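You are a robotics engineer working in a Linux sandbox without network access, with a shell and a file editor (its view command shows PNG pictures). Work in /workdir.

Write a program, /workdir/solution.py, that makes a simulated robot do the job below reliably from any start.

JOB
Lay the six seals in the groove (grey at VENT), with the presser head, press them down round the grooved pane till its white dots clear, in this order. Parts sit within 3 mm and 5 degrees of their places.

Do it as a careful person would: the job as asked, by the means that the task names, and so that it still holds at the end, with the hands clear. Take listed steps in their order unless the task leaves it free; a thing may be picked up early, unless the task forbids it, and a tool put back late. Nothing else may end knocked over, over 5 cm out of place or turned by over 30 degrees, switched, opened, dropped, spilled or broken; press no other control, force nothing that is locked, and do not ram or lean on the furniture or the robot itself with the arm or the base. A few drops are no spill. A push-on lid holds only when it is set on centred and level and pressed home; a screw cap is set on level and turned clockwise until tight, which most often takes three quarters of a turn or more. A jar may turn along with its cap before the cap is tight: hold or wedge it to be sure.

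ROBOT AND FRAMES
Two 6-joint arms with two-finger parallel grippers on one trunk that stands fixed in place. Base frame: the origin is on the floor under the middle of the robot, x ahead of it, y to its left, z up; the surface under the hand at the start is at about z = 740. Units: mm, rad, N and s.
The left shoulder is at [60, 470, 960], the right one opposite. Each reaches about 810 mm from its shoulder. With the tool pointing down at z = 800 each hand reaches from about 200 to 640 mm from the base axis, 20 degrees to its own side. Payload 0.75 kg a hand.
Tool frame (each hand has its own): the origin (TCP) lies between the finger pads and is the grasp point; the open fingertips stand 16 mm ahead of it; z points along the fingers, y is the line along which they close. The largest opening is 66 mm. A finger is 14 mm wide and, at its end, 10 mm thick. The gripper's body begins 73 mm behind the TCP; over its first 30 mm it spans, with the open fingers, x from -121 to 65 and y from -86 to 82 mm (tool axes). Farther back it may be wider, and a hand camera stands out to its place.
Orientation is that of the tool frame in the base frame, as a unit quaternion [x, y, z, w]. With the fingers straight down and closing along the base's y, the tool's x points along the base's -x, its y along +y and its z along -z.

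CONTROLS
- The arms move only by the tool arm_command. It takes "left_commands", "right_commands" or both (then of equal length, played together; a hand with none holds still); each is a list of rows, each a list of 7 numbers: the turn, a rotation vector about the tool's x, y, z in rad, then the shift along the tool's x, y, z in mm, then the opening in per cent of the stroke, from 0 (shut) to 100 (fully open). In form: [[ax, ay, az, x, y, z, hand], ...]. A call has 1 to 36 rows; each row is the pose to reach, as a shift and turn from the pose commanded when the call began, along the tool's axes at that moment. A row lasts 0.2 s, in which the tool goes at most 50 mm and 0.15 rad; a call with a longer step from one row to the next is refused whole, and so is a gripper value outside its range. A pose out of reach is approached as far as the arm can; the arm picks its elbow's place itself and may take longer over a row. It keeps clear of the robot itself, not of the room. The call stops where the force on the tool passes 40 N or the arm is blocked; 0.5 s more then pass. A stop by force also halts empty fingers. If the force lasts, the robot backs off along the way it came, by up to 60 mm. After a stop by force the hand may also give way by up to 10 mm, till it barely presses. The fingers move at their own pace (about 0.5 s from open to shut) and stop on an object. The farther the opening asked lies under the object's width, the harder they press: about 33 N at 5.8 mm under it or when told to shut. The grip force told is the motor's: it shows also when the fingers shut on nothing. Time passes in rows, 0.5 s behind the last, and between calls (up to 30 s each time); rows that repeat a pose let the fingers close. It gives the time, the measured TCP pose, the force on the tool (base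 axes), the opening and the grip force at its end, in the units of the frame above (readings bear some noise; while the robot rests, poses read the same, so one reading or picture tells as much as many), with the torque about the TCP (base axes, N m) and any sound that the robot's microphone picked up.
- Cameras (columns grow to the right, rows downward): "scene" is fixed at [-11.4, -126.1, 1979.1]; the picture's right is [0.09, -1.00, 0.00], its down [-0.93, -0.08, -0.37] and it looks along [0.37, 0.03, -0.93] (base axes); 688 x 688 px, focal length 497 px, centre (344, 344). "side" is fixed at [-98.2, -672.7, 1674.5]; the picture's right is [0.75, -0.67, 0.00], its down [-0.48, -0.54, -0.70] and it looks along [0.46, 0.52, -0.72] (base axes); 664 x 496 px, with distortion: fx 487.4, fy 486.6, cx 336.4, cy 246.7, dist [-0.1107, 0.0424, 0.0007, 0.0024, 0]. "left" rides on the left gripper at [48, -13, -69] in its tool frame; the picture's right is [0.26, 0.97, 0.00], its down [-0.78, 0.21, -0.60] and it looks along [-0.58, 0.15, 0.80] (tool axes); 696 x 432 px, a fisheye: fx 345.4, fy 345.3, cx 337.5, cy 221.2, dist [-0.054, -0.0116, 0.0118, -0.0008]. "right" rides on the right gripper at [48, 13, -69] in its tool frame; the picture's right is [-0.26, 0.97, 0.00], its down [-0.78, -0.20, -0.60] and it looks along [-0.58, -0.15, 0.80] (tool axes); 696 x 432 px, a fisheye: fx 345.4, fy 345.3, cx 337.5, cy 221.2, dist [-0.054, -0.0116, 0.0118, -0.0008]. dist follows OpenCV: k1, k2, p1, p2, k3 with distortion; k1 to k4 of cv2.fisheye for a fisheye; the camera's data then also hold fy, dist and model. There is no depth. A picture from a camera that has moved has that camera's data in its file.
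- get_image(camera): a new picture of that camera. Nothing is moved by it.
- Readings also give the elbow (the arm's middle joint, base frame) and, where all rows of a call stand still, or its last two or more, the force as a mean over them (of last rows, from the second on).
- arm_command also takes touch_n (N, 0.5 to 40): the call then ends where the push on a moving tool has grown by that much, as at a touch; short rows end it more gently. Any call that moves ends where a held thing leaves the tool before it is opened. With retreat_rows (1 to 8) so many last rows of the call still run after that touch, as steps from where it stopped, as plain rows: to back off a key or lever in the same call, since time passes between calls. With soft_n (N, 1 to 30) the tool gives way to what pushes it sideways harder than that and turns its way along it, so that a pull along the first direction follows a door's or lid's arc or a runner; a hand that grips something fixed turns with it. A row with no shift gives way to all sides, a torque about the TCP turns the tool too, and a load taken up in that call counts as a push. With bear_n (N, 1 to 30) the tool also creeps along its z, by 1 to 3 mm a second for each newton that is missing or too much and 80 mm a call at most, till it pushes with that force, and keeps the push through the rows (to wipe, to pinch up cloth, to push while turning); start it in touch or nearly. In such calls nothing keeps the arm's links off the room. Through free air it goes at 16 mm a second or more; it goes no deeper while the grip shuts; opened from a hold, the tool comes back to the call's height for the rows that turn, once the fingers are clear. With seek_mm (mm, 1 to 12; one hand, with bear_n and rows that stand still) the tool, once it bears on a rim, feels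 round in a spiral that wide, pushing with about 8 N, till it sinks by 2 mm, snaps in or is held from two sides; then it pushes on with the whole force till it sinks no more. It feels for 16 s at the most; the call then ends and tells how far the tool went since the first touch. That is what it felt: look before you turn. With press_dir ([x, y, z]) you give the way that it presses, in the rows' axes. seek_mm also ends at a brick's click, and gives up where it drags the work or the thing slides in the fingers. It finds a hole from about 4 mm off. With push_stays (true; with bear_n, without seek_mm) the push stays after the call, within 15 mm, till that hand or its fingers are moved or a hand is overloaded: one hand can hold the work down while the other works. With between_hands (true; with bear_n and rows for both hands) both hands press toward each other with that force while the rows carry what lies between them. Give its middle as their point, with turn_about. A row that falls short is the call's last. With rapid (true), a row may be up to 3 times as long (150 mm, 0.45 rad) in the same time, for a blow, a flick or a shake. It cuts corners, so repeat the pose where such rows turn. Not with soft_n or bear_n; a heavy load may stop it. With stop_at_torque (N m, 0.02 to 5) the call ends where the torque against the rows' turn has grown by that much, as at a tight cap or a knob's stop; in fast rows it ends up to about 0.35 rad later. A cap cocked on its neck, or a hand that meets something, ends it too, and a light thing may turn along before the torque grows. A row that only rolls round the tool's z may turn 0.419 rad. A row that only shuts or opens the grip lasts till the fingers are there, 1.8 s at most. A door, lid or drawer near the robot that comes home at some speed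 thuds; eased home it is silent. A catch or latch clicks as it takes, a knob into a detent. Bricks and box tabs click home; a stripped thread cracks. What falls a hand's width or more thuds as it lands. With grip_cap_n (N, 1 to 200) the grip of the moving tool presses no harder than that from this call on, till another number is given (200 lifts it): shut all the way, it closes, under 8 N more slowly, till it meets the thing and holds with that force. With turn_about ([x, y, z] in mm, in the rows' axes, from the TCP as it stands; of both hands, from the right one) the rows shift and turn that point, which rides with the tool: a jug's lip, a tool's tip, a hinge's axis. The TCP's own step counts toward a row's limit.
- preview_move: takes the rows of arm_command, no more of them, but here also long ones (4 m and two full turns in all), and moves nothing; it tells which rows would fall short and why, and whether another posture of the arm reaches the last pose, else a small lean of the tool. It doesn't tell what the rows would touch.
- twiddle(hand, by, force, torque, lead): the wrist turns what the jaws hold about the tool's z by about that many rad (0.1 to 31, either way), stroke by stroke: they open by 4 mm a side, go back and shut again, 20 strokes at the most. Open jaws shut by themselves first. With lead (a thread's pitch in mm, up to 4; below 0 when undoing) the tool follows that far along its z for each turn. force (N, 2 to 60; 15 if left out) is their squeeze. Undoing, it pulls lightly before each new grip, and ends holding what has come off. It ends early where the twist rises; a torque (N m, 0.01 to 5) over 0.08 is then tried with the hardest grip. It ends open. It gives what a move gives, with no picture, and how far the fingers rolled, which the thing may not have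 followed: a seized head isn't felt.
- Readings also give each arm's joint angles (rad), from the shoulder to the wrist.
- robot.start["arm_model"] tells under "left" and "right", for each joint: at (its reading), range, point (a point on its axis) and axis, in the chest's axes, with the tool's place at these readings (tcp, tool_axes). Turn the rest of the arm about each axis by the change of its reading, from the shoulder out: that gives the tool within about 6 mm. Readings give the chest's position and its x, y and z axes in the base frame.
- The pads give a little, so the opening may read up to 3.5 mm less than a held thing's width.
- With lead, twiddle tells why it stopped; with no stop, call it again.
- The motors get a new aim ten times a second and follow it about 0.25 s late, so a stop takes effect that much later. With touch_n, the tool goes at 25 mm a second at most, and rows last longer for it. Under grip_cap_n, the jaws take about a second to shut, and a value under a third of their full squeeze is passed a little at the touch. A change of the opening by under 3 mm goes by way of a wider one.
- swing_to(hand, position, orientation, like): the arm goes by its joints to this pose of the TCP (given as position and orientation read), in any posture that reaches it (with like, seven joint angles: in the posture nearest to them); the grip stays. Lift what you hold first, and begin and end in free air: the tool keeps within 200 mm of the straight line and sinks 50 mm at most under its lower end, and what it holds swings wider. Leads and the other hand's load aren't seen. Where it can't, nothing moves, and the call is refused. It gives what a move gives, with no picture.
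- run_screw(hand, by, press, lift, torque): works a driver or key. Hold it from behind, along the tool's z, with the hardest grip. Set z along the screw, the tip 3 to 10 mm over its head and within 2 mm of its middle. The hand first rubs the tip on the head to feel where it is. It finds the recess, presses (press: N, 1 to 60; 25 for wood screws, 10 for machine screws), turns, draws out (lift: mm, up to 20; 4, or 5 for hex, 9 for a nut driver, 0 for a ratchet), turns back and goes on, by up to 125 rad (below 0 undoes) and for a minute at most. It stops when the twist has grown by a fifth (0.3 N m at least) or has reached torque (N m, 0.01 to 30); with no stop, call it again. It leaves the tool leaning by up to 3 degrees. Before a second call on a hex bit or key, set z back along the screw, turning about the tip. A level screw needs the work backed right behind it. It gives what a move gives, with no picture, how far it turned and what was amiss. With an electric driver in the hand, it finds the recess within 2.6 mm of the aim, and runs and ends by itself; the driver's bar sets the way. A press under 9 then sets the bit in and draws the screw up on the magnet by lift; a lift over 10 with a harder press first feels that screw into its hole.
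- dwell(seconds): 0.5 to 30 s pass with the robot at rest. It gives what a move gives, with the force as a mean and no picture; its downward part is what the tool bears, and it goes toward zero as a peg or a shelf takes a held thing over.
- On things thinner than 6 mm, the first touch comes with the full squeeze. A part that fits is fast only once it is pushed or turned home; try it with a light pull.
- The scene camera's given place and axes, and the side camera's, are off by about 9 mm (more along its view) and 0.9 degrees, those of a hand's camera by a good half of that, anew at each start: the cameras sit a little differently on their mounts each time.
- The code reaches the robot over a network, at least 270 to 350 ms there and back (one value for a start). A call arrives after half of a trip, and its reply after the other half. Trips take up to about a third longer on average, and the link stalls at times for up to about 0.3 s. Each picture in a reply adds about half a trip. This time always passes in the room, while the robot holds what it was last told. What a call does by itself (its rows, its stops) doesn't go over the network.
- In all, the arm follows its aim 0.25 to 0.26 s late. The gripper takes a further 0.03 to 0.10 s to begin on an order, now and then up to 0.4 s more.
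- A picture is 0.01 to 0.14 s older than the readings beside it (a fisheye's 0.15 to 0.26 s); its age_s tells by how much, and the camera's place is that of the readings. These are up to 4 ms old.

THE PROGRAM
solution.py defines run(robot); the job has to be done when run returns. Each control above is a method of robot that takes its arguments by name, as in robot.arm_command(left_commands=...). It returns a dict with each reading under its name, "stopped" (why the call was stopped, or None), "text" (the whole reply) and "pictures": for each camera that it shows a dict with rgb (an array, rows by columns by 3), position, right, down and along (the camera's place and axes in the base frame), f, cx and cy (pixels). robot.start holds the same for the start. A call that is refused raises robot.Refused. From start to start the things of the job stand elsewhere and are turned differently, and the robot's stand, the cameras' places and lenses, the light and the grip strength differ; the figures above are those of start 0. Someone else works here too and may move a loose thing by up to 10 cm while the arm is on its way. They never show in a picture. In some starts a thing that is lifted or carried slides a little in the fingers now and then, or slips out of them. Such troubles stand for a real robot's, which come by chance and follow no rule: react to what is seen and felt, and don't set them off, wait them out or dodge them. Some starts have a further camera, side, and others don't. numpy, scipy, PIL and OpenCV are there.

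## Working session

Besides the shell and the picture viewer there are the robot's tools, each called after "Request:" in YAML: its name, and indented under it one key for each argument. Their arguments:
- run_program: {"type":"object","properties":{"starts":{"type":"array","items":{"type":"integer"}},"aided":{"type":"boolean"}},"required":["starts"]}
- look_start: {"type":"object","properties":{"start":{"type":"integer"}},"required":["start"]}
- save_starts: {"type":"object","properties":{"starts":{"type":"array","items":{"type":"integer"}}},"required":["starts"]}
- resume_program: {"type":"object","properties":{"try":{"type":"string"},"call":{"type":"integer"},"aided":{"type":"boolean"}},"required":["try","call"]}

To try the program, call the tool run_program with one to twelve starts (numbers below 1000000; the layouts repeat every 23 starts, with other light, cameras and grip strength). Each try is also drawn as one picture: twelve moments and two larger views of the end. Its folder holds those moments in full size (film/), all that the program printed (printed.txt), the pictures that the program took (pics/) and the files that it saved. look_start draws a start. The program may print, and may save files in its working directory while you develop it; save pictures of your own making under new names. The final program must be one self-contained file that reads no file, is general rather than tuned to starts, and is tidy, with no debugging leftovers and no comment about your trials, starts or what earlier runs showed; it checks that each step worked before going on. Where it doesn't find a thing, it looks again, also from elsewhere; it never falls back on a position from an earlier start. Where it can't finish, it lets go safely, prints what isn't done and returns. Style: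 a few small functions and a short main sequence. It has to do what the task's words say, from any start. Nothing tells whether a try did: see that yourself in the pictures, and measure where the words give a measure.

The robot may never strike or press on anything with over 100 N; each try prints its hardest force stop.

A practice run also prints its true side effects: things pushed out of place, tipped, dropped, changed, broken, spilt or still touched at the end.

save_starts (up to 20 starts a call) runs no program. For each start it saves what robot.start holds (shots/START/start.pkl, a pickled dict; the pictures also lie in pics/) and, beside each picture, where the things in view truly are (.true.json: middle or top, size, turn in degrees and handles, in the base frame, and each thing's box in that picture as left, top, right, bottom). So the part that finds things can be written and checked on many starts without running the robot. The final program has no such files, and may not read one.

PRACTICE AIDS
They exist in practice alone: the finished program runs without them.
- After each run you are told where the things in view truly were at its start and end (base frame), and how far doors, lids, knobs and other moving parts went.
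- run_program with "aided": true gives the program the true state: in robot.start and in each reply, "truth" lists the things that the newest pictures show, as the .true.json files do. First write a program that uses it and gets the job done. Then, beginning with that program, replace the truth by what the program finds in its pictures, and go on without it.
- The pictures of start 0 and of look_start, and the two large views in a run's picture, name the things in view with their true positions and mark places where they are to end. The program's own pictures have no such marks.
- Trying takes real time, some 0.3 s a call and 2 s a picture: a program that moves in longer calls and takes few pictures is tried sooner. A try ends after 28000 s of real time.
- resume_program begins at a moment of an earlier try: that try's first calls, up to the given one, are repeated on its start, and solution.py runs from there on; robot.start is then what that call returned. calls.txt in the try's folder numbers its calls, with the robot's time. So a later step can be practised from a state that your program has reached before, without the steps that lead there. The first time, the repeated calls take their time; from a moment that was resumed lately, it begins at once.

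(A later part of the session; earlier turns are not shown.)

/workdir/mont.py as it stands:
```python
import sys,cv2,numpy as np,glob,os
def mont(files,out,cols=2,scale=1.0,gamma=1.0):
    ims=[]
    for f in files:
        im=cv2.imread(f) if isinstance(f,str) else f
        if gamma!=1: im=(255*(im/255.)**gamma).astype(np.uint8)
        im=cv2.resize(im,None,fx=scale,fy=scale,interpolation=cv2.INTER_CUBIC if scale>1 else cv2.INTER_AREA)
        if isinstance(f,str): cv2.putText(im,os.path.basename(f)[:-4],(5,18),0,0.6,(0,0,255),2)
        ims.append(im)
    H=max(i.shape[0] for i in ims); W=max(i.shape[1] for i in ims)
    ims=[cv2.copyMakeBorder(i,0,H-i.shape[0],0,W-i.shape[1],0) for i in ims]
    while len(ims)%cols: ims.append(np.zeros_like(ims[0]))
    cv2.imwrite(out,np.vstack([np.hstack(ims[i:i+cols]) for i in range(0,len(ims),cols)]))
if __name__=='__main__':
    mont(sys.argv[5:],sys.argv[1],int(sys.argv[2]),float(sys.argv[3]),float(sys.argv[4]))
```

```bash
cd /workdir; cat src/g_plan.py src/h_skills.py
```

```text
# ---------------------------------------------------------------- planning

@dataclass
class Plan:
    cost: float
    arm: Arm
    grip: np.ndarray        # the hand in the thing's frame
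    gap: float              # the opening with which the fingers go round it
    target: np.ndarray


def seal_grip(kind, s, heading, lean):
    tips = station(kind, s) @ pose((0, 0, 5.8 + 5.5 * abs(np.sin(lean)))) @ downward(heading, lean)
    return tips @ pose((0, 0, -FINGERTIP))


def grips(arm, kind, exact=False):
    """Ways to hold a thing, with their costs. For exact work the camera must see a seal's near end."""
    found = []
    if kind == "presser":
        for heading, lean in itertools.product(np.arange(0, 360, 15) * DEG, np.arange(0, 46, 9) * DEG):
            tips = pose((0, 0, DISC_TOP + 2 + 12 * np.sin(lean))) @ downward(heading, lean)
            found.append((1.5 * lean, tips @ pose((0, 0, -FINGERTIP))))
        return sorted(found, key=lambda entry: entry[0])
    half = HALF_LENGTH[kind]
    for s, heading, lean in itertools.product(np.arange(6 - half, half - 5, 4), (0, np.pi), np.array([0, 12, 24, 35, -12, -24]) * DEG):
        grip = seal_grip(kind, s, heading, lean)
        near_end = apply(inv(grip) @ station(kind, -half * np.cos(heading)), SEAL_HEIGHT * UP)
        if not exact or (abs(s) < 42 and arm.sees(near_end)):
            found.append(((s / 22) ** 2 + abs(lean) * (1.5 if lean > 0 else 2.5), grip))
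    return sorted(found, key=lambda entry: entry[0])


def effort(arm, hand, heights, kind):
    """The cost of having the open hand at a pose, and the widest opening that has room there."""
    for extra, cost in ((28, 0), (18, 0.3), (8, 1.5)):
        gap = extra + width_of(kind)
        if clearance(heights, apply(hand, hand_points(gap))) > 1:
            strain = max(arm.strain(hand), arm.strain(raised(hand, CARRY)))
            failures = sum(np.abs(difference(hand, other) * np.repeat([1, 60], 3)).max() < 10 for other in arm.failed)
            return cost + 2 * strain ** 2 + 4 * failures, min(gap - 4 * (extra > 8), 2 * DISC_RADIUS - 9)
    return np.inf, 0


def usable(arm, kind, places, choices, heights, most):
    """The cheapest of the grips that work at one of the places: (cost, grip, gap, place)."""
    found = []
    for cost, grip in choices:
        if len(found) >= most and cost >= found[most - 1][0]:
            break
        (extra, gap), place = min(((effort(arm, place @ grip, heights, kind), place) for place in places),
                                  key=lambda entry: entry[0][0])
        if extra < np.inf:
            found = sorted(found + [(cost + extra, grip, gap, place)], key=lambda entry: entry[0])
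    return found[:most]


def plan_move(arm, thing, holds, heights):
    """The best way to take a thing, among holds that are known to work at their targets; or None."""
    found = usable(arm, thing.kind, [thing.pose], [entry[:2] for entry in holds], heights, 1)
    if not found:
        return None
    cost, grip, gap, _ = found[0]
    return Plan(cost, arm, grip, gap, next(entry[3] for entry in holds if entry[1] is grip))


def turned(point):
    return [flat(*point, yaw) for yaw in np.arange(0, 360, 30) * DEG]


def free_places(bench, thing, heights, shared):
    """Places on the bare table for a thing: the nearest first, or those in easiest reach of both arms."""
    room = CELL * cv2.distanceTransform((bench.allowed & (heights <= TABLE)).astype(np.uint8), cv2.DIST_L2, 5)
    spots = GRID[::7, ::7][((room > 25) & (GRID[..., 0] > PLATFORM_FRONT + 90))[::7, ::7]]
    origins = [arm.shoulder for arm in bench.arms] if shared else [thing.pose[:3, 3]]
    reach = np.max([np.linalg.norm(spots - origin[:2], axis=1) for origin in origins], axis=0)
    for spot in spots[np.argsort(reach)[:120]]:
        if thing.kind == "presser":
            if room[cells(spot)] > DISC_RADIUS + 22:
                yield Thing(thing.kind, flat(*spot, TABLE, 0))
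            continue
        for place in turned([*spot, TABLE]):
            if room[cells(middle_line(Thing(thing.kind, place)))].min() > 24:
                yield Thing(thing.kind, place)


def some_places(bench, thing, shared):
    return [place.pose for place in itertools.islice(free_places(bench, thing, bench.heights(thing), shared), 48)]


def choose(bench, thing, arm, targets, choices):
    """Plans the next move that brings a thing toward one of the targets, where arm is to set it down with one of these grips."""
    heights = bench.heights(thing)
    holds = usable(arm, thing.kind, targets, choices, heights, 60)
    direct = plan_move(arm, thing, holds, heights)
    if direct and direct.cost < 3.2:
        return direct
    options = [direct] if direct else []
    for first in bench.arms:
        takes = usable(first, thing.kind, [thing.pose], grips(first, thing.kind), heights, 10)
        tries, shared = 0, first is not arm or np.linalg.norm(thing.pose[:3, 3] - arm.shoulder) > 560
        for place in free_places(bench, thing, heights, shared) if takes else ():
            there = usable(first, thing.kind, [place.pose], [entry[:2] for entry in takes], heights, 1)
            onward = there and plan_move(arm, place, holds[:24], heights)
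            if onward:
                cost, grip, _, _ = there[0]
                gap = next(entry[2] for entry in takes if entry[1] is grip)
                options.append(Plan(3 + 0.5 * cost + onward.cost, first, grip, gap, place.pose))
                tries += 1
                if tries == 12:
                    break
    return min(options, key=lambda plan: plan.cost, default=None)


def slot_targets(bench, index, shift=0):
    kind, slot = SLOTS[index]
    place = bench.pane @ slot @ station(kind, shift)
    return [place] if kind == "corner" else [place, place @ flat(0, 0, 0, np.pi)]


# ---------------------------------------------------------------- measuring with a hand's camera

def fit_loose(view, thing, starts, doubt, reaches):
    """The best fit of a thing, upright or, if it can lie so, on its side."""
    fits = [best_fit(view, starts, outline_of(thing.kind, on_side), doubt, reaches)
            for on_side in {False, thing.kind in ("straight", "vent")}]
    found, share, count = max(fits, key=lambda found: found[1] * found[2])
    note("measure", thing.kind, share, count, difference(found, thing.pose), centre(Thing(thing.kind, found)), true(thing.kind, found), view=view, items=[(found, outline_of(thing.kind))])
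    return found, share, count


def askew(view, thing):
    """Poses that look alike from the camera, in which a thing rests on the pane, on its edge or on a seal."""
    middle = pose(apply(inv(thing.pose), centre(thing)))
    ray = view.camera[:3, 3] - centre(thing)
    for z, turn in itertools.product(TABLE + np.array([8, 22, 36]), [np.zeros(3), *0.25 * circle(6)]):
        yield pose(ray * (z - centre(thing)[2]) / ray[2]) @ thing.pose @ middle @ pose(turn=turn) @ inv(middle)


def measure(bench, view, thing, wide):
    """Fits a loose thing's pose near where it is thought to be. Tells whether it is there."""
    bare, spin = view.hidden.copy(), 1e-4 if thing.kind == "presser" else 0.1
    if on_table(thing):
        view.hide(PANE_SLAB, bench.pane)
    lying = [1.5, 0.01, 0.01] if on_table(thing) else [2.5, 0.02, 0.05]
    starts = [thing.pose @ station(thing.kind, s) for s in ((0, -5, 5) if wide else (0,))]
    if wide and thing.kind == "presser":
        sight_line = unit((thing.pose - view.camera)[:3, 3] * [1, 1, 0])
        starts += [pose(far * sight_line) @ thing.pose for far in (-24, -12, 12, 24, 36)]
    found, share, count = fit_loose(view, thing, starts, [6, 6, *lying, spin], (7, 5, 3, 2, 1.5) if wide else (4, 3, 2, 1))
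    if wide and (share < 0.7 or beyond_pane(bench.pane, centre(thing)) < 50):
        view.hidden = bare
        other = fit_loose(view, thing, list(askew(view, thing)), [8, 8, 8, 0.15, 0.15, spin], (9, 7, 5, 3, 2, 1.5))
        if other[1] > 0.75 and other[2] > 1.25 * count:
            found, share, count = other
    if share < 0.5 or count < 18:
        return False
    thing.pose = found
    if not on_table(thing) and beyond_pane(bench.pane, centre(thing)) < -10:
        thing.pose = raised(found, max(0, PANE_TOP - GROOVE_DEPTH + 1 - centre(thing)[2]))
    return True


def inspect(bench, plan, thing):
    """Looks at a thing from above its grip, and finds it anew."""
    arm, hand = plan.arm, thing.pose @ plan.grip
    heights, body = bench.heights(), hand_points(STROKE)
    stands = [raised(hand @ pose((x, 0, -back)), up)
              for x, back, up in ((30, 100, 0), (0, 70, 40), (30, 70, 20), (10, 100, 0), (30, 30, 60), (0, 20, 60))]
    stands.sort(key=lambda T: max(arm.strain(T), 0.5) + 9 * (clearance(heights, apply(T, body)) < 20))
    arm.opening = STROKE
    for stand in stands[:2]:
        bench.travel(arm, stand)
        view = arm.look()
        near = np.linalg.norm(GRID - thing.pose[:2, 3], axis=2) < 190
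        seen = [other for other in bench.spot(view, near) if other.kind == thing.kind and apart(other, thing) < 40]
        note("spot", [(t.kind, centre(t).round()) for t in seen])
        if seen:
            thing.pose = min(seen, key=lambda other: apart(other, thing)).pose
        if measure(bench, view, thing, True):
            return
    arm.failed.append(hand)
    bench.phantoms.append(thing)
    raise Trouble(f"the {thing.kind} is not where it was")


def holds_on_side(arm):
    return arm.load.kind != "presser" and arm.gap > 13.3


def measure_held(arm, view):
    """Fits the pose, in the hand, of the thing between the fingers, which may have slid since it was gripped."""
    kind, hand, pivot = arm.load.kind, arm.hand(), inv(arm.held) @ pose((0, 0, FINGERTIP - 4))
    small = [(0, 0, 0), (0, 3, 0), (0, 0, 0.07), (0, 0, -0.07), (-8, 0, 0), (-4, 0, 0), (4, 0, 0), (8, 0, 0)]
    large = list(itertools.product((0, -6, 6), (0, -4, 4, 8, 13, 18), np.arange(-4, 5) * 0.09))

    def start(along, down, tilt):
        shift = pose(along * unit(pivot[:3, 0] * [1, 1, 0])) if kind == "presser" else station(kind, along)
        return hand @ arm.held @ shift @ pivot @ pose((0, 0, down), (0, tilt, 0)) @ inv(pivot)

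    for slides, enough in ((small, 0.45), (large, 0.7)):
        found, share, count = best_fit(view, itertools.starmap(start, slides), outline_of(kind, holds_on_side(arm)),
                                       [3, 0.5, 1.2, 0.008, 0.03, 0.03], (3, 2, 1, 0.7), pivot)
        note("held", share, count, difference(inv(hand) @ found @ pivot, arm.held @ pivot) / np.repeat([1, DEG], 3), view=view, items=[(found, outline_of(kind))])
        if share > enough and count >= 12:
            break
    else:
        raise Trouble(f"the {kind} can't be made out in the fingers")
    held = inv(hand) @ found
    slid = difference(held @ pivot, arm.held @ pivot)
    if slid[2] > 4.5 or abs(slid[4]) > 0.17:
        arm.held = held
        raise Trouble(f"the {kind} has slid in the fingers")
    return held


# ---------------------------------------------------------------- taking and setting down

def settle(arm, hand):
    """Comes down to a pose. It never goes back up, since friction makes a short way up overshoot."""
    for _ in range(4):
        arm.move(hand, 8)
        miss = difference(arm.hand(), hand)[:3]
        if np.abs(miss[:2]).max() < 2.2 and miss[2] < 1.2:
            return
    if np.abs(miss).max() > 6:
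        raise Trouble(f"the {arm.side} hand does not get to its place")


def way_out(bench, arm, thing, hand):
    """The shortest shift, in the arm's reach, that brings a seal out from under the pane's edge."""
    def room(shift):
        return beyond_pane(bench.pane, middle_line(thing) + shift).min()

    if thing.kind == "presser" or not on_table(thing) or room(0) > 14:
        return np.zeros(3)
    for far, way in itertools.product(range(4, 200, 4), circle(24)):
        if room(far * way) > 14 and room(4 * way) > room(0) - 0.5:
            if max(arm.strain(pose(far * way + up * UP) @ hand) for up in (0, CARRY)) < np.inf:
                return far * way
    raise Trouble(f"the {thing.kind} can't be drawn out from under the pane")


def lift(arm, height=CARRY):
    arm.move(raised(arm.hand(), max(0, TABLE + height - (arm.hand() @ arm.held)[2, 3])), 20)


def grip(arm, thing, before, hand, gap):
    """Goes by way of before to hand, anew if it ends too deep, and grips a thing. Gives its pose in the hand."""
    arm.opening = gap
    for _ in range(3):
        settle(arm, before)
        settle(arm, hand)
        if (inv(hand) @ arm.hand())[2, 3] < 2.4:
            break
    arm.fingers(0)
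    note("gripped", arm.gap, difference(arm.hand(), hand)[:3])
    if abs(arm.gap - width_of(thing.kind)) > 4.5:
        raise Trouble(f"the fingers missed the {thing.kind}")
    miss = inv(arm.hand()) @ hand
    return pose((miss[0, 3], 0, miss[2, 3]), (0, turn_of(miss)[1], 0)) @ inv(hand) @ thing.pose


def take(bench, plan, thing):
    """Measures a thing once more from close by, grips it, lifts it and checks the hold."""
    arm = plan.arm
    arm.opening = STROKE
    bench.travel(arm, raised(thing.pose @ plan.grip, 45 if thing.kind == "presser" else 32))
    if not measure(bench, arm.look(), thing, False):
        raise Trouble(f"the {thing.kind} is not where it was")
    hand = thing.pose @ plan.grip
    arm.failed.append(hand)
    shift = way_out(bench, arm, thing, hand)
    arm.held = grip(arm, thing, raised(hand, 26), hand, plan.gap)
    if shift.any():
        arm.move(pose(shift + 1.5 * UP) @ arm.hand(), 10)
        thing.pose = pose(shift) @ thing.pose
    if thing.kind == "presser" and bench.home is None:
        bench.home = thing.pose
    arm.load = thing
    lift(arm)
    measure_held(arm, arm.look())
    arm.failed.pop()


def release(arm):
    """Opens the fingers and lifts them off."""
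    arm.load = None
    arm.fingers(min(arm.gap + 13, STROKE))
    arm.move(raised(arm.hand(), 50), 15, learn=False)


def set_down(bench, arm, place, height=CARRY):
    """Stands what the hand holds on the table."""
    bench.travel(arm, raised(place, TABLE + height - place[2, 3]) @ inv(arm.held))
    with suppress(Trouble):
        arm.held = measure_held(arm, arm.look())
    arm.move(raised(place, 8) @ inv(arm.held), 20)
    arm.move(raised(place, -2) @ inv(arm.held), 3, learn=False)
    arm.load.pose = place
    release(arm)


def fetch(bench, thing, arm, targets, choices):
    """Gets a thing into a hand, by way of the table if need be. Gives the target that the grip suits."""
    for _ in range(4):
        plan, looked = choose(bench, thing, arm, targets, choices), []
        while plan and plan.arm not in looked:
            looked.append(plan.arm)
            bench.park(next(other for other in bench.arms if other is not plan.arm))
            inspect(bench, plan, thing)
            plan = choose(bench, thing, arm, targets, choices)
        if not plan:
            break
        note("PLAN", thing.kind, plan.arm.side, plan.cost, plan.grip[:3, 3].round(), "lean", np.arcsin(-plan.grip[2, 0]) / DEG, plan.gap, plan.target[:3, 3].round())
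        bench.park(next(other for other in bench.arms if other is not plan.arm))
        take(bench, plan, thing)
        if any(plan.target is target for target in targets):
            return plan.target
        set_down(bench, plan.arm, plan.target)
    bench.phantoms.append(thing)
    raise Trouble(f"no way was found to take the {thing.kind}")


def let_go(bench):
    """Puts back what the hands hold, by a high way since it may hang askew, and lifts them clear."""
    for arm in bench.arms:
        for height in (CARRY + 40, CARRY):
            if arm.load and arm.gap > 4:
                with suppress(Trouble):
                    lift(arm, height)
                    set_down(bench, arm, arm.load.pose, height)
        if arm.load or arm.hand()[2, 3] < PANE_TOP + 30:
            release(arm)


# ---------------------------------------------------------------- laying a seal

def hide_laid(bench, view, pane):
    for index, other in bench.laid.items():
        view.hide(pieces_of(other.kind), pane @ SLOTS[index][1])


def sight(bench, arm, pane):
    """One picture gives both the seal's pose in the hand and the pane's pose."""
    view = arm.look()
    held = measure_held(arm, view)
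    hide_laid(bench, view, pane)
    view.hide(pieces_of(arm.load.kind), arm.hand() @ held)
    return held, fit_pane(view, pane)[0]


def offsets(arm, held, place):
    """How far points along the held seal lie from their places: along, across and above."""
    frames = STATIONS[arm.load.kind][::6]
    return (inv(place @ frames) @ arm.hand() @ held @ frames)[:, :3, 3]


def steer(arm, held, target):
    for _ in range(5):
        arm.nudge(target, held)
        if (np.abs(offsets(arm, held, target)).max(0) < [0.7, 1.0, 2]).all():
            break


def rub_in(arm, held, place):
    """Presses lightly and works the seal to and fro, so that its foot finds the groove between the dividers."""
    ahead, _, above = offsets(arm, held, place).mean(0)
    tool = arm.forward(arm.led(arm.solve(raised(place, max(above - 5.5, -2.5)) @ inv(held)), arm.SHOULDER))
    rows = np.arange(1, 23)[:, None]
    ways = np.sin(rows * [0.6, 1.15, 1.7]) * [-10 * np.sign(ahead), 4, 0.02] * np.interp(rows, [15, 22], [1, 0])
    arm.play([place @ station(arm.load.kind, along) @ flat(0, across, 0, yaw) @ inv(place) @ tool for along, across, yaw in ways])


def insert(arm, held, place):
    """Lowers the held seal into its place. Tells whether it went in."""
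    def within(along, across, above):
        off = offsets(arm, held, place)
        note("OFF", across, off[[0, len(off) // 2, -1]].round(1).tolist(), arm.force.round())
        return (np.abs(off[:, :2]) < [along, across]).all() and off[:, 2].mean() < above

    arm.move(raised(place, 24) @ inv(held), 10)
    for height in (19, 8):
        steer(arm, held, raised(place, height))
    arm.nudge(raised(place, -1), held, learn=False)
    if within(1.1, 1.1, 0.6):
        return True
    rub_in(arm, held, place)
    return within(3.5, 2.2, 1.5)


def lay(bench, arm, target):
    """Measures seal and groove from just inside the groove, where both are in plain sight, and lays the seal."""
    slot = inv(bench.pane) @ target
    beside = flat(*-28 * np.sign(slot[:3, 1] @ slot[:3, 3]) * slot[:2, 1], 0, 0) @ slot
    bench.travel(arm, raised(bench.pane @ beside, TABLE + CARRY - target[2, 3]) @ inv(arm.held))
    held, pane = sight(bench, arm, bench.pane)
    for attempt in range(3):
        if attempt:
            arm.move(raised(arm.hand(), 26), 8, learn=False)
        arm.move(raised(pane @ beside, 24) @ inv(held), 10)
        held, pane = sight(bench, arm, pane)
        try:
            if insert(arm, held, pane @ slot):
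                break
        except Trouble:
            if attempt == 2:
                raise
    arm.load.pose = target
    release(arm)


# ---------------------------------------------------------------- pressing

def press(bench, arm, point):
    """Sets the presser's disc on a seal and bears down on it."""
    def cost(place):
        q = arm.joints_for(place @ inv(arm.held))
        return np.inf if q is None else arm.strain(place @ inv(arm.held)) + 0.1 * abs(q[5] - arm.joints[5])

    place = min(turned(point), key=cost)
    bench.travel(arm, raised(place, 24) @ inv(arm.held))
    held = measure_held(arm, arm.look())
    arm.move(raised(place, 7) @ inv(held), 10)
    arm.move(raised(place, -1) @ inv(held), 3, learn=False)
    note("TOUCH", difference(arm.hand() @ held, place)[:3], arm.force)
    arm.push(point, PRESS_FORCE)
    note("PRESS", difference(arm.hand() @ held, place)[:3], arm.force)
    arm.move(raised(place, 24) @ inv(held), 10, learn=False)


def press_points(bench, indices):
    """The points on top of these seals beside their dots, in order round the pane, each with its seal's index."""
    dots = sorted((np.arctan2(dot[1], dot[0]), index, dot) for index in indices for dot in DOTS[index])
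    line = GROOVE[:, :3, 3] + SEAL_HEIGHT * UP
    return [(index, apply(bench.pane, line[np.linalg.norm(line - dot, axis=1).argmin()])) for _, index, dot in dots]
```

```bash
cd /workdir; cat src/i_turn.py src/j_check.py; cat exp/none.py exp/dbg.py; cat mk.sh rep.sh
```

```text
# ---------------------------------------------------------------- turning a seal that has fallen over
# A turn is the seal's new frame in its old one, and how far from its middle the second hand grips it.

HALF_TURN = pose((0, 0, SEAL_HEIGHT), (0, np.pi, 0)), -19
QUARTER_TURN = pose((0, SEAL_HEIGHT / 2, 6), (np.pi / 2, 0, 0)), 19


def passing_grip(kind, s, way):
    return seal_grip(kind, s * way, np.pi * (way < 0), 30 * DEG)


def back(hand, far):
    return hand @ pose((0, 0, -far))


def meeting(giver, give, taker, receive):
    """A pose in the air for a seal, at which both hands hold it easily, each from its own side."""
    def cost(air):
        strain = giver.strain(air @ give)
        if strain < np.inf:
            strain += giver.strain(back(air @ give, 70)) + sum(taker.strain(back(air @ receive, far)) for far in (0, 70))
        return strain + (air @ give - air @ receive)[:3, 2] @ unit(giver.shoulder - taker.shoulder)

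    middle = (giver.shoulder + taker.shoulder) / 2
    turns = Rotation.from_euler("zyz", DEG * np.mgrid[:360:20, 10:180:20, :360:20].reshape(3, -1).T).as_rotvec()
    return min((pose(middle + shift, turn) for shift in ([270, 0, -30], [270, 0, 40], [210, 0, -10]) for turn in turns), key=cost)


def withdraw(arm):
    arm.load = None
    arm.fingers(30)
    arm.move(back(arm.hand(), 70), 15, learn=False)


def turn_over(bench, seal, turn, s):
    """Passes a seal to the other hand, which grips it from another side and stands it on the table."""
    (giver, taker), places = bench.arms, some_places(bench, seal, shared=True)
    fetch(bench, seal, giver, places, [(0, passing_grip(seal.kind, -19, way)) for way in (1, -1)])
    receive = passing_grip(seal.kind, -s, -np.sign(inv(giver.held)[0, 2])) @ pose((0, 0, 2))
    landings = usable(taker, seal.kind, places, [(0, receive)], bench.heights(seal), 1)
    if not landings:
        raise Trouble(f"there is no room to turn the {seal.kind} over")
    air = meeting(giver, inv(giver.held), taker, turn @ receive)
    bench.travel(giver, back(air @ inv(giver.held), 70))
    taker.opening = 40
    bench.travel(taker, back(air @ turn @ receive, 70))
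    try:
        giver.move(air @ inv(giver.held), 15)
        offered = Thing(seal.kind, giver.hand() @ measure_held(giver, giver.look()) @ turn)
        note("OFFERED", centre(offered), view=taker.look(), items=[(offered.pose, outline_of(seal.kind))])
        taker.held = grip(taker, offered, back(offered.pose @ receive, 26), offered.pose @ receive, 40)
    except Trouble:
        withdraw(taker)
        bench.park(taker)
        raise
    taker.load, seal.pose = seal, landings[0][3]
    withdraw(giver)
    taker.move(back(taker.hand(), 70), 15)
    bench.park(giver)
    set_down(bench, taker, seal.pose)




# ---------------------------------------------------------------- checking the laid seals

SQUARE = np.stack([*np.meshgrid(np.arange(-6, 7), np.arange(-6, 7)), np.zeros((13, 13))], -1)


def colour_at(view, points, frame):
    rgb, seen = view.sample(view.project(np.reshape(points, (1, -1, 3)), frame))
    return np.median(rgb[seen] if seen.any() else rgb[0], axis=0)


def glass_colour(view, pane, index):
    return colour_at(view, 0.6 * DOTS[index].mean(0) + 5 * SQUARE, pane)


def seat_heights(bench, view, index):
    """How far a seal's top lies off its level, for each third of it. A bare groove or a wrong shade counts as far off."""
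    kind, slot = SLOTS[index]
    bare = view.hidden.copy()
    hide_laid(bench, view, bench.pane)
    pane = fit_pane(view, bench.pane)[0]
    view.hidden, place, count = bare, pane @ slot, len(STATIONS[kind]) - 2
    foot, top = (colour_at(view, STATIONS[kind][:, :3, 3] + z * UP, place) / glass_colour(view, pane, index)[1] for z in (5, 15))
    note("SHADE", index, foot @ ORANGE, top[1])
    if foot @ ORANGE > 0.28 or (top[1] > 0.55) != (kind == "vent"):
        return np.full(3, 9.0)
    outline = seal_outline(kind)(inv(place) @ view.camera[:, 3])
    upper = outline[0][:2 * count, 2].reshape(2, count).argmax(0) * count + np.arange(count)
    outline = [column[upper] for column in outline]
    edges, normals, found, in_sight = find_edges(view, place, outline, 7)
    at, higher = (view.project(outline[0] + z * UP, place) for z in (-1, 0))
    heights = np.where(found, ((edges - at) * normals).sum(1) / ((higher - at) * normals).sum(1), 9)
    # Dark things behind a seal can only make it look taller, so the low values count.
    thirds = np.abs([np.percentile(part, 25) for part in np.array_split(np.where(in_sight, heights, 9), 3)])
    note("SEATED", index, thirds.max(), thirds, true(kind, place), view=view, items=[(place, seal_outline(kind)), (pane, pane_outline)])
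    return thirds


def dots_clear(bench, view, index):
    """Whether the glass is plain where a seal's two dots were."""
    for dot in DOTS[index]:
        rgb, seen = view.sample(view.project(dot + SQUARE, bench.pane))
        brightest = cv2.erode(rgb[..., 2].copy(), np.ones((5, 5), np.uint8))[2:-2, 2:-2].max()
        note("DOT", index, brightest, glass_colour(view, bench.pane, index)[2], view=view, items=[(bench.pane, pane_outline)])
        if not seen.all() or brightest > 1.2 * glass_colour(view, bench.pane, index)[2]:
            return False
    return True


def looks(bench, index):
    """Up to three pictures of a laid seal, taken at a slant from its inner side."""
    arm, (kind, slot) = bench.arms[0], SLOTS[index]
    middle = bench.pane @ slot @ pose(STATIONS[kind][:, :3, 3].mean(0))
    stands = bench.stands(arm, [middle[:3, 3]])
    arm.opening = STROKE
    for aside in (0, 80, -80):
        eye = apply(middle, [aside, 140, 130])
        stands.sort(key=lambda hand: -np.linalg.norm((hand @ arm.mount)[:3, 3] - eye))
        bench.travel(arm, stands.pop())
        yield arm.look()


def high_end(bench, index):
    """0 for a seal that sits in the groove, else -1 or 1 for the end that stands higher."""
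    slopes = []
    for view in looks(bench, index):
        heights = seat_heights(bench, view, index)
        if heights.max() < 1.6:
            return 0
        slopes.append(heights[-1] - heights[0])
    return 1 if np.median(slopes) > 0 else -1


# ---------------------------------------------------------------- the job

def prepare(bench):
    bench.find_pane()
    bench.calibrate()


def clear_pane(bench):
    """Moves what lies astray on the pane to the table."""
    arm = bench.arms[0]
    for thing in sorted(bench.things, key=lambda thing: -centre(thing)[2]):
        if not on_table(thing):
            places = some_places(bench, thing, shared=thing.kind == "presser")
            set_down(bench, arm, fetch(bench, thing, arm, places, grips(arm, thing.kind)))


def lay_seal(bench, index):
    """Lays a seal and checks it.

    A seal that rests on a divider is laid again a little farther from it. If it still won't go in,
    it is upside down from a fall and is turned over, as is one that lies on its side.
    """
    arm, kind, shift = bench.arms[0], SLOTS[index][0], 0
    choices, targets = grips(arm, kind, exact=True), slot_targets(bench, index)
    seal = min(bench.loose(kind), key=lambda seal: getattr(choose(bench, seal, arm, targets, choices), "cost", np.inf))
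    note("=== SLOT", index)
    for _ in range(6):
        target = fetch(bench, seal, arm, slot_targets(bench, index, shift), choices)
        if holds_on_side(arm):
            set_down(bench, arm, seal.pose)
            turn_over(bench, seal, *QUARTER_TURN)
            continue
        lay(bench, arm, target)
        bench.laid[index] = seal
        end = high_end(bench, index)
        if not end:
            bench.things.remove(seal)
            return
        del bench.laid[index]
        shift = 0 if shift else -1.3 * end
        if not shift:
            turn_over(bench, seal, *HALF_TURN)
    raise Trouble(f"a {kind} seal does not go into the groove")


def lay_seals(bench):
    for index in range(len(SLOTS)):
        if index not in bench.laid:
            lay_seal(bench, index)
    for index in sorted(bench.laid.keys() - bench.pressed):
        if high_end(bench, index):
            raise Trouble(f"a {bench.laid.pop(index).kind} seal has come out of the groove")


def press_seals(bench):
    arm, presser = bench.arms[0], bench.loose("presser")[0]
    points = press_points(bench, bench.laid.keys() - bench.done)
    note("=== PRESS", bench.laid.keys() - bench.done)
    farthest = max((point for _, point in points), key=lambda point: np.linalg.norm(point - arm.shoulder))
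    fetch(bench, presser, arm, turned(farthest), grips(arm, "presser"))
    for index, point in points:
        bench.pressed.add(index)
        press(bench, arm, point)
    set_down(bench, arm, presser.pose)


def all_dots_clear(bench):
    for index in sorted(bench.pressed - bench.done):
        if any(dots_clear(bench, view, index) for view in looks(bench, index)):
            bench.done.add(index)
    return len(bench.done) == len(SLOTS)


def seal_pane(bench):
    bench.survey()
    clear_pane(bench)
    lay_seals(bench)
    for _ in range(2):
        if all_dots_clear(bench):
            return
        press_seals(bench)
    if not all_dots_clear(bench):
        bench.laid, bench.pressed = {index: bench.laid[index] for index in bench.done}, set(bench.done)
        raise Trouble("some dots did not clear")


def return_presser(bench):
    note("=== RETURN")
    for _ in range(3):
        bench.survey()
        presser = bench.loose("presser")[0]
        if apart(presser, Thing("presser", bench.home)) < 20:
            return
        arm = min(bench.arms, key=lambda arm: np.linalg.norm(arm.shoulder - bench.home[:3, 3]))
        set_down(bench, arm, fetch(bench, presser, arm, [bench.home], grips(arm, "presser")))
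    raise Trouble("the presser is not in its place")


def clear_hands(bench):
    for arm in bench.arms:
        bench.park(arm)


def persist(bench, step, tries):
    """Runs a step until it works, letting go after each trouble. Tells whether it worked."""
    for _ in range(tries):
        try:
            let_go(bench)
            step(bench)
            return True
        except (Trouble, bench.robot.Refused) as trouble:
            note("TROUBLE", trouble)
            print(f"Trouble in {step.__name__}: {trouble}")
    return False


def run(robot):
    bench = Bench(robot)
    if not (persist(bench, prepare, 3) and persist(bench, seal_pane, 12)):
        print(f"Not done: of six seals, {len(bench.laid)} are laid and {len(bench.done)} are pressed down.")
    if bench.home is not None and not persist(bench, return_presser, 4):
        print("Not done: the presser head is not back in its place.")
    if not persist(bench, clear_hands, 3):
        print("Not done: the hands are not clear.")
import pickle, time, traceback
np.set_printoptions(precision=2, suppress=True, linewidth=220)
_OUT=[None]; _N=[0]; _LAST={}; _VIEWS=[]
def note(*a, view=None, items=()):
    if _OUT[0] is None: _OUT[0]=open('out.txt','w')
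    tag=''
    if view is not None:
        _N[0]+=1; tag='[v%d]'%_N[0]
        _VIEWS.append(dict(n=_N[0],tag=a[0],call=_LAST.get('pic'),index=_LAST.get('npic',0)-1,camera=view.camera.copy(),hidden=np.packbits(view.hidden),truth=_LAST.get('truth'),extra=_LAST.get('extra'),
              items=[(T.copy(),ol(inv(T)@view.camera[:,3])[0]) for T,ol in items]))
    print('#%d t%.0f'%(_LAST.get('call',0),_LAST.get('t',0)),tag,*[('%.2f'%x if isinstance(x,(float,np.floating)) else x) for x in a],file=_OUT[0],flush=True)
def true(kind,near):
    tr=[t for t in _LAST.get('truth') or [] if t['name'].startswith(kind)]
    if not tr: return ''
    t=min(tr,key=lambda t:np.linalg.norm(np.array(t['centre'][:2])-near[:2,3]))
    return 'TRUE %s yaw %s tilt %s z %s'%(t['centre'],t['yaw'],t['tilt'],t['foot_top_z'])
class Spy:
    def __init__(s,r): s._r=r; s.start=r.start; s.Refused=r.Refused
    def __getattr__(s,name):
        f=getattr(s._r,name)
        def g(**kw):
            r=f(**kw); _LAST['call']=_LAST.get('call',0)+1
            if 't' in r: _LAST['t']=r['t']
            if r.get('truth'): _LAST['truth']=r['truth']
            if name=='get_image': _LAST['pic']=(_LAST['call'],kw['camera']); _LAST['npic']=_LAST.get('npic',0)+1
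            if r.get('stopped'): note('STOP',r['stopped'],r.get('left_wrist_force'),r.get('right_wrist_force'))
            if 'sound' in r.get('text','') or 'heard' in r.get('text',''): note('SOUND',[l for l in r['text'].split('\n') if 'sound' in l or 'heard' in l])
            return r
        return g
_drive=Arm.drive
def _spy_drive(self,goal,pace=40.0,bow=0.0,learn=True,**o):
    q0=self.joints
    _drive(self,goal,pace,bow,learn,**o)
    d=difference(self.hand(),self.hand(goal))
    note('   drive',self.side[0],self.hand()[:3,3].round(0),'bow',bow,'err',d[:3].round(1),(d[3:]/DEG).round(1),'way',((goal-q0)*1000).round().astype(int),'dq',((self.joints-goal)*1000).round().astype(int),'lag',((self.refine(self.joints,self.aim)-self.joints)*1000).round().astype(int),'F',self.force.round().astype(int),'w',self.gap)
Arm.drive=_spy_drive
_mh=measure_held
def measure_held(arm,view):
    _LAST['extra']=(arm.load.kind,arm.hand(),arm.held.copy(),arm.gap)
    return _mh(arm,view)
_run=run
def run(robot):
    try: _run(Spy(robot))
    except Exception:
        note(traceback.format_exc()); print(traceback.format_exc()[-600:])
    finally:
        pickle.dump(_VIEWS,open('views.pkl','wb'))
#!/bin/bash
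cat src/[a-y]_*.py $1 exp/dbg.py > solution.py
#!/bin/bash
for r in "$@"; do echo "== $r grips $(grep -c gripped $r/out.txt) offs $(grep -c 'OFF 1.10' $r/out.txt) rubs $(grep -c 'OFF 2.20' $r/out.txt) seatedmax $(grep SEATED $r/out.txt | awk '{print $6}' | sort -n | tail -3 | tr '\n' ' ') gripz $(grep gripped $r/out.txt | tr -d '[]' | awk '{print $NF}' | sort -n | sed -n '1p;$p' | tr '\n' ' ')"; grep -E "TROUBLE|SOUND|Error" $r/out.txt | cut -c1-130; done
```

```bash
cd /workdir; sed -n 105,150p runs/035_start72/out.txt | cut -c1-250; ls runs/035_start72; sed -n 100,116p runs/035_start72/calls.txt | cut -c1-300
```

```text
#80 t174 [v29] pane 0.92 109 [-0.19  0.32  0.38  0.    0.    0.  ]
#81 t176     drive l [481.  69. 818.] bow 0.00 err [ 1.7 -2.3  2.9] [-0.2 -0.5  0. ] way [-23  30 -11  98 -23 -97] dq [  2   2 -12  -5   3   3] lag [-6  2  3  3 -9 -8] F [-14  17   1] w 11.50
#82 t176 [v30] held 0.87 46 [-1.83 -0.41  2.4   0.   -4.66 -2.41]
#82 t176 [v31] pane 0.94 92 [ 0.18 -0.57  0.12 -0.   -0.   -0.  ]
#83 t179     drive l [499.  52. 815.] bow 0.00 err [0.4 0.4 0.4] [-0.   0.2  0.1] way [  -6  165 -316   19  148  -69] dq [-2  2 -6  3  5 -2] lag [-3  1  5 -2 -6 -5] F [-17  21   1] w 11.50
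#84 t180     drive l [499.  51. 809.] bow 0.00 err [ 0.4  0.  -1. ] [-0.   0.   0.1] way [ 1  8  3  0 -9  2] dq [-1  3 -2  0 -1  1] lag [ 1 -1 16 -4 -9  0] F [-12  16   1] w 11.50
#85 t182     drive l [499.  50. 802.] bow 0.00 err [ 0.4 -0.8  3.1] [-0.3 -0.1 -0.4] way [  0  14   6  -1 -16   5] dq [-1 -8  5  2 -4 -7] lag [-1  9  9 -6 -5  8] F [ 4 -5  4] w 11.50
#86 t183     drive l [499.  52. 798.] bow 0.00 err [-0.2  0.5 -1.3] [ 0.1  0.1 -0.1] way [ 0  4  2 -1 -1  8] dq [-1  0  3  1 -2 -2] lag [-1  5  9 -8 -5  6] F [ 4 -6  4] w 11.50
#87 t184     drive l [500.  50. 792.] bow 0.00 err [ 0.7 -0.8  2.5] [-0.2 -0.1  0.2] way [  0  14  -2  -1 -12   6] dq [  0   2 -12   1   7   1] lag [ -1   4  12  -8 -14   5] F [-5  7  5] w 11.50
#87 t184  OFF 1.10 [[0.8, -1.0, 2.0], [-0.1, -1.1, 1.5], [-0.7, -0.5, 1.1]] [-5.  7.  5.]
#88 t186  OFF 2.20 [[3.0, -4.4, 1.3], [1.6, 0.1, 0.9], [2.8, 4.6, 1.3]] [  6. -14.  14.]
#89 t187     drive l [506.  49. 800.] bow 0.00 err [  4.3  -0.8 -18.1] [-1.3 -1.1  2.7] way [  0 -21 -45   2  62 -22] dq [ -4  27   7  -2 -45  62] lag [  3 -72  -7   0  45 -63] F [-12  12   0] w 11.80
#90 t190     drive l [487.  73. 792.] bow 0.00 err [  7.5   2.7 -22.4] [-0.8 -1.3  3.9] way [  10 -293  532  -16 -248  -39] dq [ -9  46  -9 -19 -37  83] lag [ 10 -89  20  11  30 -84] F [ 17 -19   1] w 11.60
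#91 t190 [v32] held 0.96 49 [-2.37 -0.29  2.17 -0.05 -4.22 -2.82]
#91 t190 [v33] pane 0.87 48 [ 0.16  0.57 -0.48 -0.   -0.    0.  ]
#92 t193     drive l [499.  61. 792.] bow 0.00 err [ -0.1   9.2 -21.7] [0.6 0.8 3.8] way [   7  113 -299   25  175 -142] dq [-10  30  13   0  -6  61] lag [ 17 -49  -7  12  31 -88] F [-18  22   8] w 11.60
#93 t195     drive l [496.  56. 796.] bow 0.00 err [ -2.3   4.5 -13.5] [0.5 0.6 1.7] way [ 10 -31   6  -1 -14 -54] dq [ -2  12  20   0 -10  33] lag [  16 -107  -13    7   31  -85] F [ 1  0 -7] w 11.60
#94 t197     drive l [498.  53. 803.] bow 0.00 err [-0.5  1.2 -6.2] [-0.2  0.3  1.3] way [  2 -16 -13  -1   4 -31] dq [-2  9  1  5 -3 23] lag [  17 -104  -21    5   37  -86] F [-3  3 -7] w 11.60
#95 t198     drive l [499.  52. 805.] bow 0.00 err [ 0.3  0.  -4. ] [-0.4 -0.3  1.2] way [  1  -7  -6  -1   6 -26] dq [  0   4   6  -1 -11  26] lag [ 16 -99 -26   7  46 -89] F [ 7 -7 -7] w 11.60
#96 t200     drive l [499.  51. 806.] bow 0.00 err [ 0.4 -0.3 -3.1] [-0.5 -0.2  1.2] way [  1  -5  -4  -1   9 -24] dq [-1  4  3  1 -9 24] lag [ 16 -99 -27   8  52 -88] F [ 6 -6 -6] w 11.60
#97 t201     drive l [498.  53. 807.] bow 0.00 err [-0.3  1.  -1.7] [-0.2 -0.   1.4] way [  1  -4  -3  -1   9 -24] dq [-1  3  0  1  3 24] lag [ 14 -98 -25   7  46 -88] F [ 14 -16  -5] w 11.60
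#98 t202     drive l [498.  53. 792.] bow 0.00 err [-0.2  1.  -5.8] [0.3 0.3 1.4] way [  1  18  -4  -1 -14 -20] dq [ -1  25 -30   1  21  18] lag [ 14 -69   6   4  20 -82] F [-14  18   4] w 11.60
#99 t203     drive l [499.  52. 791.] bow 0.00 err [-0.1  0.2 -7.4] [0.  0.  0.9] way [  1 -19  18  -1 -12 -21] dq [ 0 17 -8 -1 -2 17] lag [  14 -112   20    6   26  -81] F [ 16 -21  -4] w 11.60
#100 t204     drive l [498.  52. 791.] bow 0.00 err [-0.9  0.9 -6.9] [0.1 0.1 0.6] way [  0 -19  14   0  -2 -15] dq [ 0  8  7 -1 -8 15] lag [  13 -103   10    9   33  -79] F [ 20 -24  -4] w 11.60
#101 t206     drive l [496.  55. 792.] bow 0.00 err [-2.5  3.  -6. ] [0.5 0.5 1.3] way [  0 -12   1   0   2 -12] dq [ 0  6  7  0  6 21] lag [  14 -102    6    8   31  -85] F [ 11 -11  -4] w 11.60
#102 t207     drive l [497.  54. 792.] bow 0.00 err [-1.5  2.  -6. ] [0.2 0.3 1.3] way [  0  -7  -6   0  -7 -21] dq [ 0  7  7  0 -1 23] lag [  14 -102   -8    8   27  -87] F [-2  3 -4] w 11.60
#103 t208     drive l [500.  51. 788.] bow 0.00 err [ 0.8 -0.5 -1. ] [ 0.1 -0.1  0.5] way [  0   8  -6  -1 -13 -19] dq [  1  12 -19  -3  10   7] lag [ 13 -56  14  11  17 -70] F [-18  22  11] w 11.60
#103 t208  OFF 1.10 [[0.9, -0.8, -2.1], [0.3, -0.7, -1.9], [-0.1, -0.1, -1.8]] [-18.  22.  11.]
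#104 t209     drive l [500.  51. 788.] bow 0.00 err [ 0.1 -0.   0.2] [-0.   0.2  0.2] way [0 0 0 0 0 0] dq [-1  4 -9  3  7  0] lag [ 15 -74   9   5  23 -60] F [-18  22   1] w 11.60
#106 t213     drive l [496.  54. 828.] bow 0.00 err [-3.8  3.3 -9.9] [0.2 0.5 1.2] way [  0 -54 -61   7 108 -39] dq [  0  -9  50   2 -23  30] lag [ 13 -86 -55   8  57 -94] F [ 2 -2 -6] w 24.40
#107 t218     drive l [470. 135. 843.] bow 0 err [-10.   -1.9  -9.4] [-0.1 -2.   0. ] way [ -275  -568  1045   769  -872 -2192] dq [ 24 -12  68  15 -91 -18] lag [-13 -77 -62  -4 118 -45] F [11 -9 -4] w 65.80
#108 t218 [v34] pane 0.94 95 [-0.04  0.35 -0.01  0.   -0.   -0.  ]
#108 t218  SHADE 1 0.05 0.30
#108 t218 [v35] SEATED 1 0.25 [0.25 0.09 0.08] TRUE [507.0, 77.0, 774.0] yaw -134.0 tilt 0 z [766.0, 781.0]
#108 t218  === SLOT 2
#109 t221     drive l [501.  77. 831.] bow 0 err [  4.9  11.9 -11.2] [ 0.9 -0.6  2.2] way [ 131  225 -453 -437  281  774] dq [-11   4  32 -43 -33  50] lag [  8 -40 -63  37  92 -93] F [-12  12   1] w 65.80
#110 t221  spot [('corner', array([579.,  11., 740.]))]
#110 t221 [v36] measure corner 0.96 81 [-2.39  1.56  0.39 -0.   -0.    0.02] [576.28  12.84 740.4 ] TRUE [573.0, 12.0, 748.0] yaw 154.0 tilt 0 z [740.0, 755.0]
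#110 t221  PLAN corner left 2.42 [-26.   5.  23.] lean 24.00 36.00 [382. 316. 766.]
#111 t225     drive l [556.  21. 797.] bow 0 err [6.4 3.2 2.4] [-0.4 -0.9  1. ] way [  10  381 -622   36  235  -37] dq [ -7  -5   5 -12 -17  14] lag [ 12 -35 -61  36  81 -77] F [-21  19   2] w 65.80
#112 t225 [v37] measure corner 0.90 82 [-0.33 -0.1   0.23  0.    0.    0.01] [575.89  12.76 740.63] TRUE [573.0, 12.0, 748.0] yaw 154.0 tilt 0 z [740.0, 755.0]
#113 t226     drive l [555.  19. 791.] bow 0.00 err [5.9 1.6 1.5] [-0.8 -0.8  0.8] way [  8  18 -15   9  18  -6] dq [ -7  -1   3  -3 -20   8] lag [ 16 -36 -60  36  84 -72] F [-19  19   2] w 36.10
#114 t228     drive l [553.  16. 791.] bow 0.00 err [ 3.9 -1.1  1.3] [-0.9 -0.7  0.7] way [ 7  1 -3  3 20 -8] dq [ -2   0   1  -2 -20  12] lag [ 15 -37 -59  36  84 -76] F [-12  12   2] w 36.10
#115 t229     drive l [550.  17. 784.] bow 0.00 err [ 0.4  0.1 -5. ] [-0.5 -0.2  0.8] way [  2   0  -1   2  20 -12] dq [  0  -1  21  -3 -28  15] lag [ 13 -64 -74  37  92 -79] F [ 20 -19  -3] w 36.10
#116 t231     drive l [554.  13. 767.] bow 0.00 err [ 4.4 -3.7  4. ] [-1.3 -0.9  1. ] way [  0  45 -20   3 -16 -15] dq [  0   1  -9  -3 -20  20] lag [ 11 -38 -56  38  76 -84] F [-17  17   4] w 36.10
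#117 t232     drive l [553.  13. 769.] bow 0.00 err [ 4.1 -3.8  5.8] [-1.3 -0.7  1. ] way [  0  -1   9   3  20 -20] dq [  0   1 -17  -1  -9  20] lag [ 11 -94 -32  37  72 -84] F [ 6 -5 -5] w 36.10
calls.txt
film
film.png
out.txt
pics
printed.txt
solution.py
views.pkl
100 204.3 s arm_command
101 205.5 s arm_command
102 206.8 s arm_command
103 207.9 s arm_command
104 209.0 s arm_command
105 210.6 s arm_command
106 212.9 s arm_command
107 217.9 s arm_command
108 218.2 s get_image
109 221.4 s arm_command
110 221.9 s get_image
111 224.7 s arm_command
112 225.1 s get_image
113 226.5 s arm_command
114 227.6 s arm_command
115 228.7 s arm_command
116 230.8 s arm_command
```

```bash
cd /workdir; grep -n -B12 -m1 TROUBLE runs/035_start64/out.txt | cut -c1-250; cat exp/dbg.py | head -5; cat lib.py; cat t_plan.py
```

```text
119-#94 t189     drive l [455. 143. 836.] bow 0.00 err [-0.8 -0.2  0.8] [ 0.   0.1 -0.2] way [  0 -81 -29  10 107 -26] dq [ 1 -2  1  1  2 -3] lag [ -1 -39   2   2  -3  -1] F [ 3 -3 -6] w 24.00
120-#96 t196     drive l [406. 206. 854.] bow 0 err [-0.8  1.   1.7] [-0.  -0.   0.2] way [ -213  -472   850   839  -829 -2819] dq [-1 -8  5 -5  1  7] lag [ -2 -26   9   8  -9 -12] F [ 9 -7 -3] w 65.60
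121-#97 t196 [v29] pane 0.84 81 [ 2.25  0.72 -0.99  0.   -0.    0.01]
122-#97 t196  SHADE 1 0.03 0.28
123-#97 t196 [v30] SEATED 1 0.68 [0.68 0.35 0.34] TRUE [437.0, 147.0, 774.0] yaw -134.0 tilt 0 z [766.0, 781.0]
124-#97 t196  === SLOT 2
125-#98 t200     drive l [479. 551. 851.] bow 0 err [-2.5 -4.1 -3.6] [-0.8  0.1 -0.2] way [-821  113 -275 -398  459 -125] dq [  1   1  14  19  -7 -15] lag [ -4  10 -13 -19   6   6] F [-11  -3   0] w 65.60
126-#99 t200  spot [('corner', array([519., 536., 740.]))]
127-#99 t200 [v31] measure corner 1.00 110 [ 1.98  0.22  2.29 -0.01 -0.01 -0.01] [521.44 536.58 742.3 ] TRUE [524.0, 537.0, 748.0] yaw 131.0 tilt 0 z [740.0, 755.0]
128-#99 t200  PLAN corner left 0.61 [ 9.  0. 23.] lean 12.00 36.00 [309. 384. 766.]
129-#100 t202     drive l [518. 520. 798.] bow 0 err [ 0.3 -2.6  1.3] [-0.2  0.3 -0.3] way [  94  179  -91   -4 -126  140] dq [ 4  0 -5  1 11  0] lag [ -3  10  -4 -15 -16  10] F [-9 -1  3] w 65.60
130-#101 t202 [v32] measure corner 0.00 0 [0. 0. 0. 0. 0. 0.] [521.44 536.58 742.3 ] TRUE [503.0, 478.0, 748.0] yaw 133.0 tilt 0 z [740.0, 755.0]
131:#101 t202  TROUBLE the corner is not where it was
import pickle, time, traceback
np.set_printoptions(precision=2, suppress=True, linewidth=220)
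_OUT=[None]; _N=[0]; _LAST={}; _VIEWS=[]
def note(*a, view=None, items=()):
    if _OUT[0] is None: _OUT[0]=open('out.txt','w')
import pickle,glob,sys,os
for _f in sorted(glob.glob('/workdir/src/[a-y]_*.py')): exec(compile(open(_f).read(),_f,'exec'))
np.set_printoptions(precision=2, suppress=True, linewidth=200)
from mont import mont
def oldpics(run):
    out=[]
    for e in pickle.load(open(run+'/log.pkl','rb')):
        if e['kind']=='pic':
            v=View(e['reply']['pictures'][e['cam']]); v.e=e; v.raw=e['reply']['pictures'][e['cam']]['rgb']; out.append(v)
    return out
def draw(v,items,s=2,gamma=0.7,hid=True):
    im=(255*(np.clip(v.raw,0,255)/255.)**gamma).astype(np.uint8)[:,:,::-1].copy()
    if hid: im[v.hidden>0]=im[v.hidden>0]//2+np.array([60,0,60],np.uint8)
    im=cv2.resize(im,None,fx=s,fy=s,interpolation=cv2.INTER_CUBIC)
    for T,ol in items:
        P=ol(inv(T)@v.camera[:,3])[0]
        for p in v.project(P,T): cv2.circle(im,tuple(np.round(((p+.5)*s-.5)*16).astype(int).tolist()),20,(0,0,255),-1,cv2.LINE_AA,4)
    return im
def tool(r,side):
    T=np.eye(4);T[:3,:3]=Rotation.from_quat(r[side+'_orientation']).as_matrix();T[:3,3]=r[side+'_position'];return T
class Fake:
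    def __init__(s,k): s.start=pickle.load(open('/workdir/shots/%d/start.pkl'%k,'rb'))
def truth(k): return json.load(open('/workdir/shots/%d/pics/000_scene.true.json'%k))['things']
import json,time
def note(*a,**k): pass
def runviews(run):
    out={}
    for e in pickle.load(open(run+'/views.pkl','rb')):
        out[e['n']]=e
    return out
def loadview(run,e):
    calls=[int(l.split()[0]) for l in open(run+'/calls.txt') if 'get_image' in l]
    files=[x[:-5] for x in sorted(glob.glob(run+'/pics/*.json'),key=lambda x:int(os.path.basename(x).split('_')[0])) if not os.path.basename(x).startswith('000') and 'true' not in x]
    f=files[e['index']] if 'index' in e else files[calls.index(e['call'][0])]; p=json.load(open(f+'.json')); p['rgb']=cv2.imread(f+'.png')[:,:,::-1].copy()
    v=View(p); v.raw=p['rgb']; v.camera=e['camera']; v.hidden=np.unpackbits(e['hidden'])[:v.hidden.size].reshape(v.hidden.shape); v.e=e
    return v
def show(run,ns,cols=2,s=1.4,crop=None):
    E=runviews(run); ims=[]
    for n in ns:
        v=loadview(run,E[n]); im=draw(v,[(T,(lambda eye,P=P:[P])) for T,P in E[n]['items']],s)
        if crop: im=im[int(crop[0]*s):int(crop[1]*s),int(crop[2]*s):int(crop[3]*s)].copy()
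        cv2.putText(im,'%d %s'%(n,E[n]['tag']),(5,20),0,0.7,(0,0,255),2); ims.append(im)
    mont(ims,'v/a.png',cols)
from lib import *
def bench_from_truth(k):
    b=Bench.__new__(Bench); r=Fake(k); b.robot=r; b.arms=[Arm(r,s) for s in ('left','right')]; b.things=[]; b.laid={}
    for t in truth(k):
        kind=t['name'].split()[0]
        if kind=='grooved': b.pane=flat(*t['centre'][:2],PANE_TOP,0)
        elif kind=='presser': b.things.append(Thing(kind,flat(*t['centre'][:2],TABLE,0)))
        elif kind!='seal': b.things.append(Thing(kind,flat(*t['centre'][:2],TABLE,t['yaw']*DEG)@pose((0,SG*16.5*(kind=='corner'),0))@flat(0,0,0,np.pi*(SG>0))))
    local=GRID-b.pane[:2,3]
    hoses=(local[...,0]>110)&(local[...,0]<215)&(abs(local[...,1])<70)
    cov=(local[...,0]>240)&(abs(local[...,1])<225)
    b.ground=TABLE+np.minimum(3*CELL*cv2.distanceTransform(cov.astype(np.uint8),cv2.DIST_L2,5),280)+20*hoses
    b.ground[beyond_pane(b.pane,GRID)<float(os.environ.get("M",4))]=PANE_TOP
    b.ground[GRID[...,0]<PLATFORM_FRONT]=PLATFORM_TOP; b.ground[np.min([np.linalg.norm(GRID-a.shoulder[:2],axis=2) for a in b.arms],axis=0)<90]=1100
    b.allowed=(local[...,0]>-180)&(local[...,1]>-590)&~cov&~hoses
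    return b
SG=1
def desc(p,thing):
    tips=p.grip@pose((0,0,16))
    return '%s c%.1f x%d lean%d gap%d'%(p.arm.side[0],p.cost,tips[0,3],np.arcsin(-p.grip[2,0])/DEG*-1,p.gap)
if __name__=='__main__':
  for k in map(int,sys.argv[1:]):
    b=bench_from_truth(k); t0=time.time(); out=[]
    for i,(kind,slot) in enumerate(SLOTS):
        for rep in range(3):
            tg=slot_targets(b,i)
            P=[(choose(b,t,b.arms[0],tg,grips(b.arms[0],kind,True)),t) for t in b.things if t.kind==kind]
            P=[e for e in P if e[0]]
            if not P: out.append('%d NONE(%d)'%(i,len([t for t in b.things if t.kind==kind]))); break
            p,t=min(P,key=lambda e:e[0].cost); t.pose=p.target
            if any(p.target is x for x in tg):
                out.append('%d:%s'%(i,desc(p,t))); b.things.remove(t); b.laid[i]=t; break
            out.append('stage(%d,%d) %s'%(*p.target[:2,3],desc(p,t)))
    print(k,'%.0fs'%(time.time()-t0),' | '.join(o for o in out if not (' c0.' in o)),flush=True)
```

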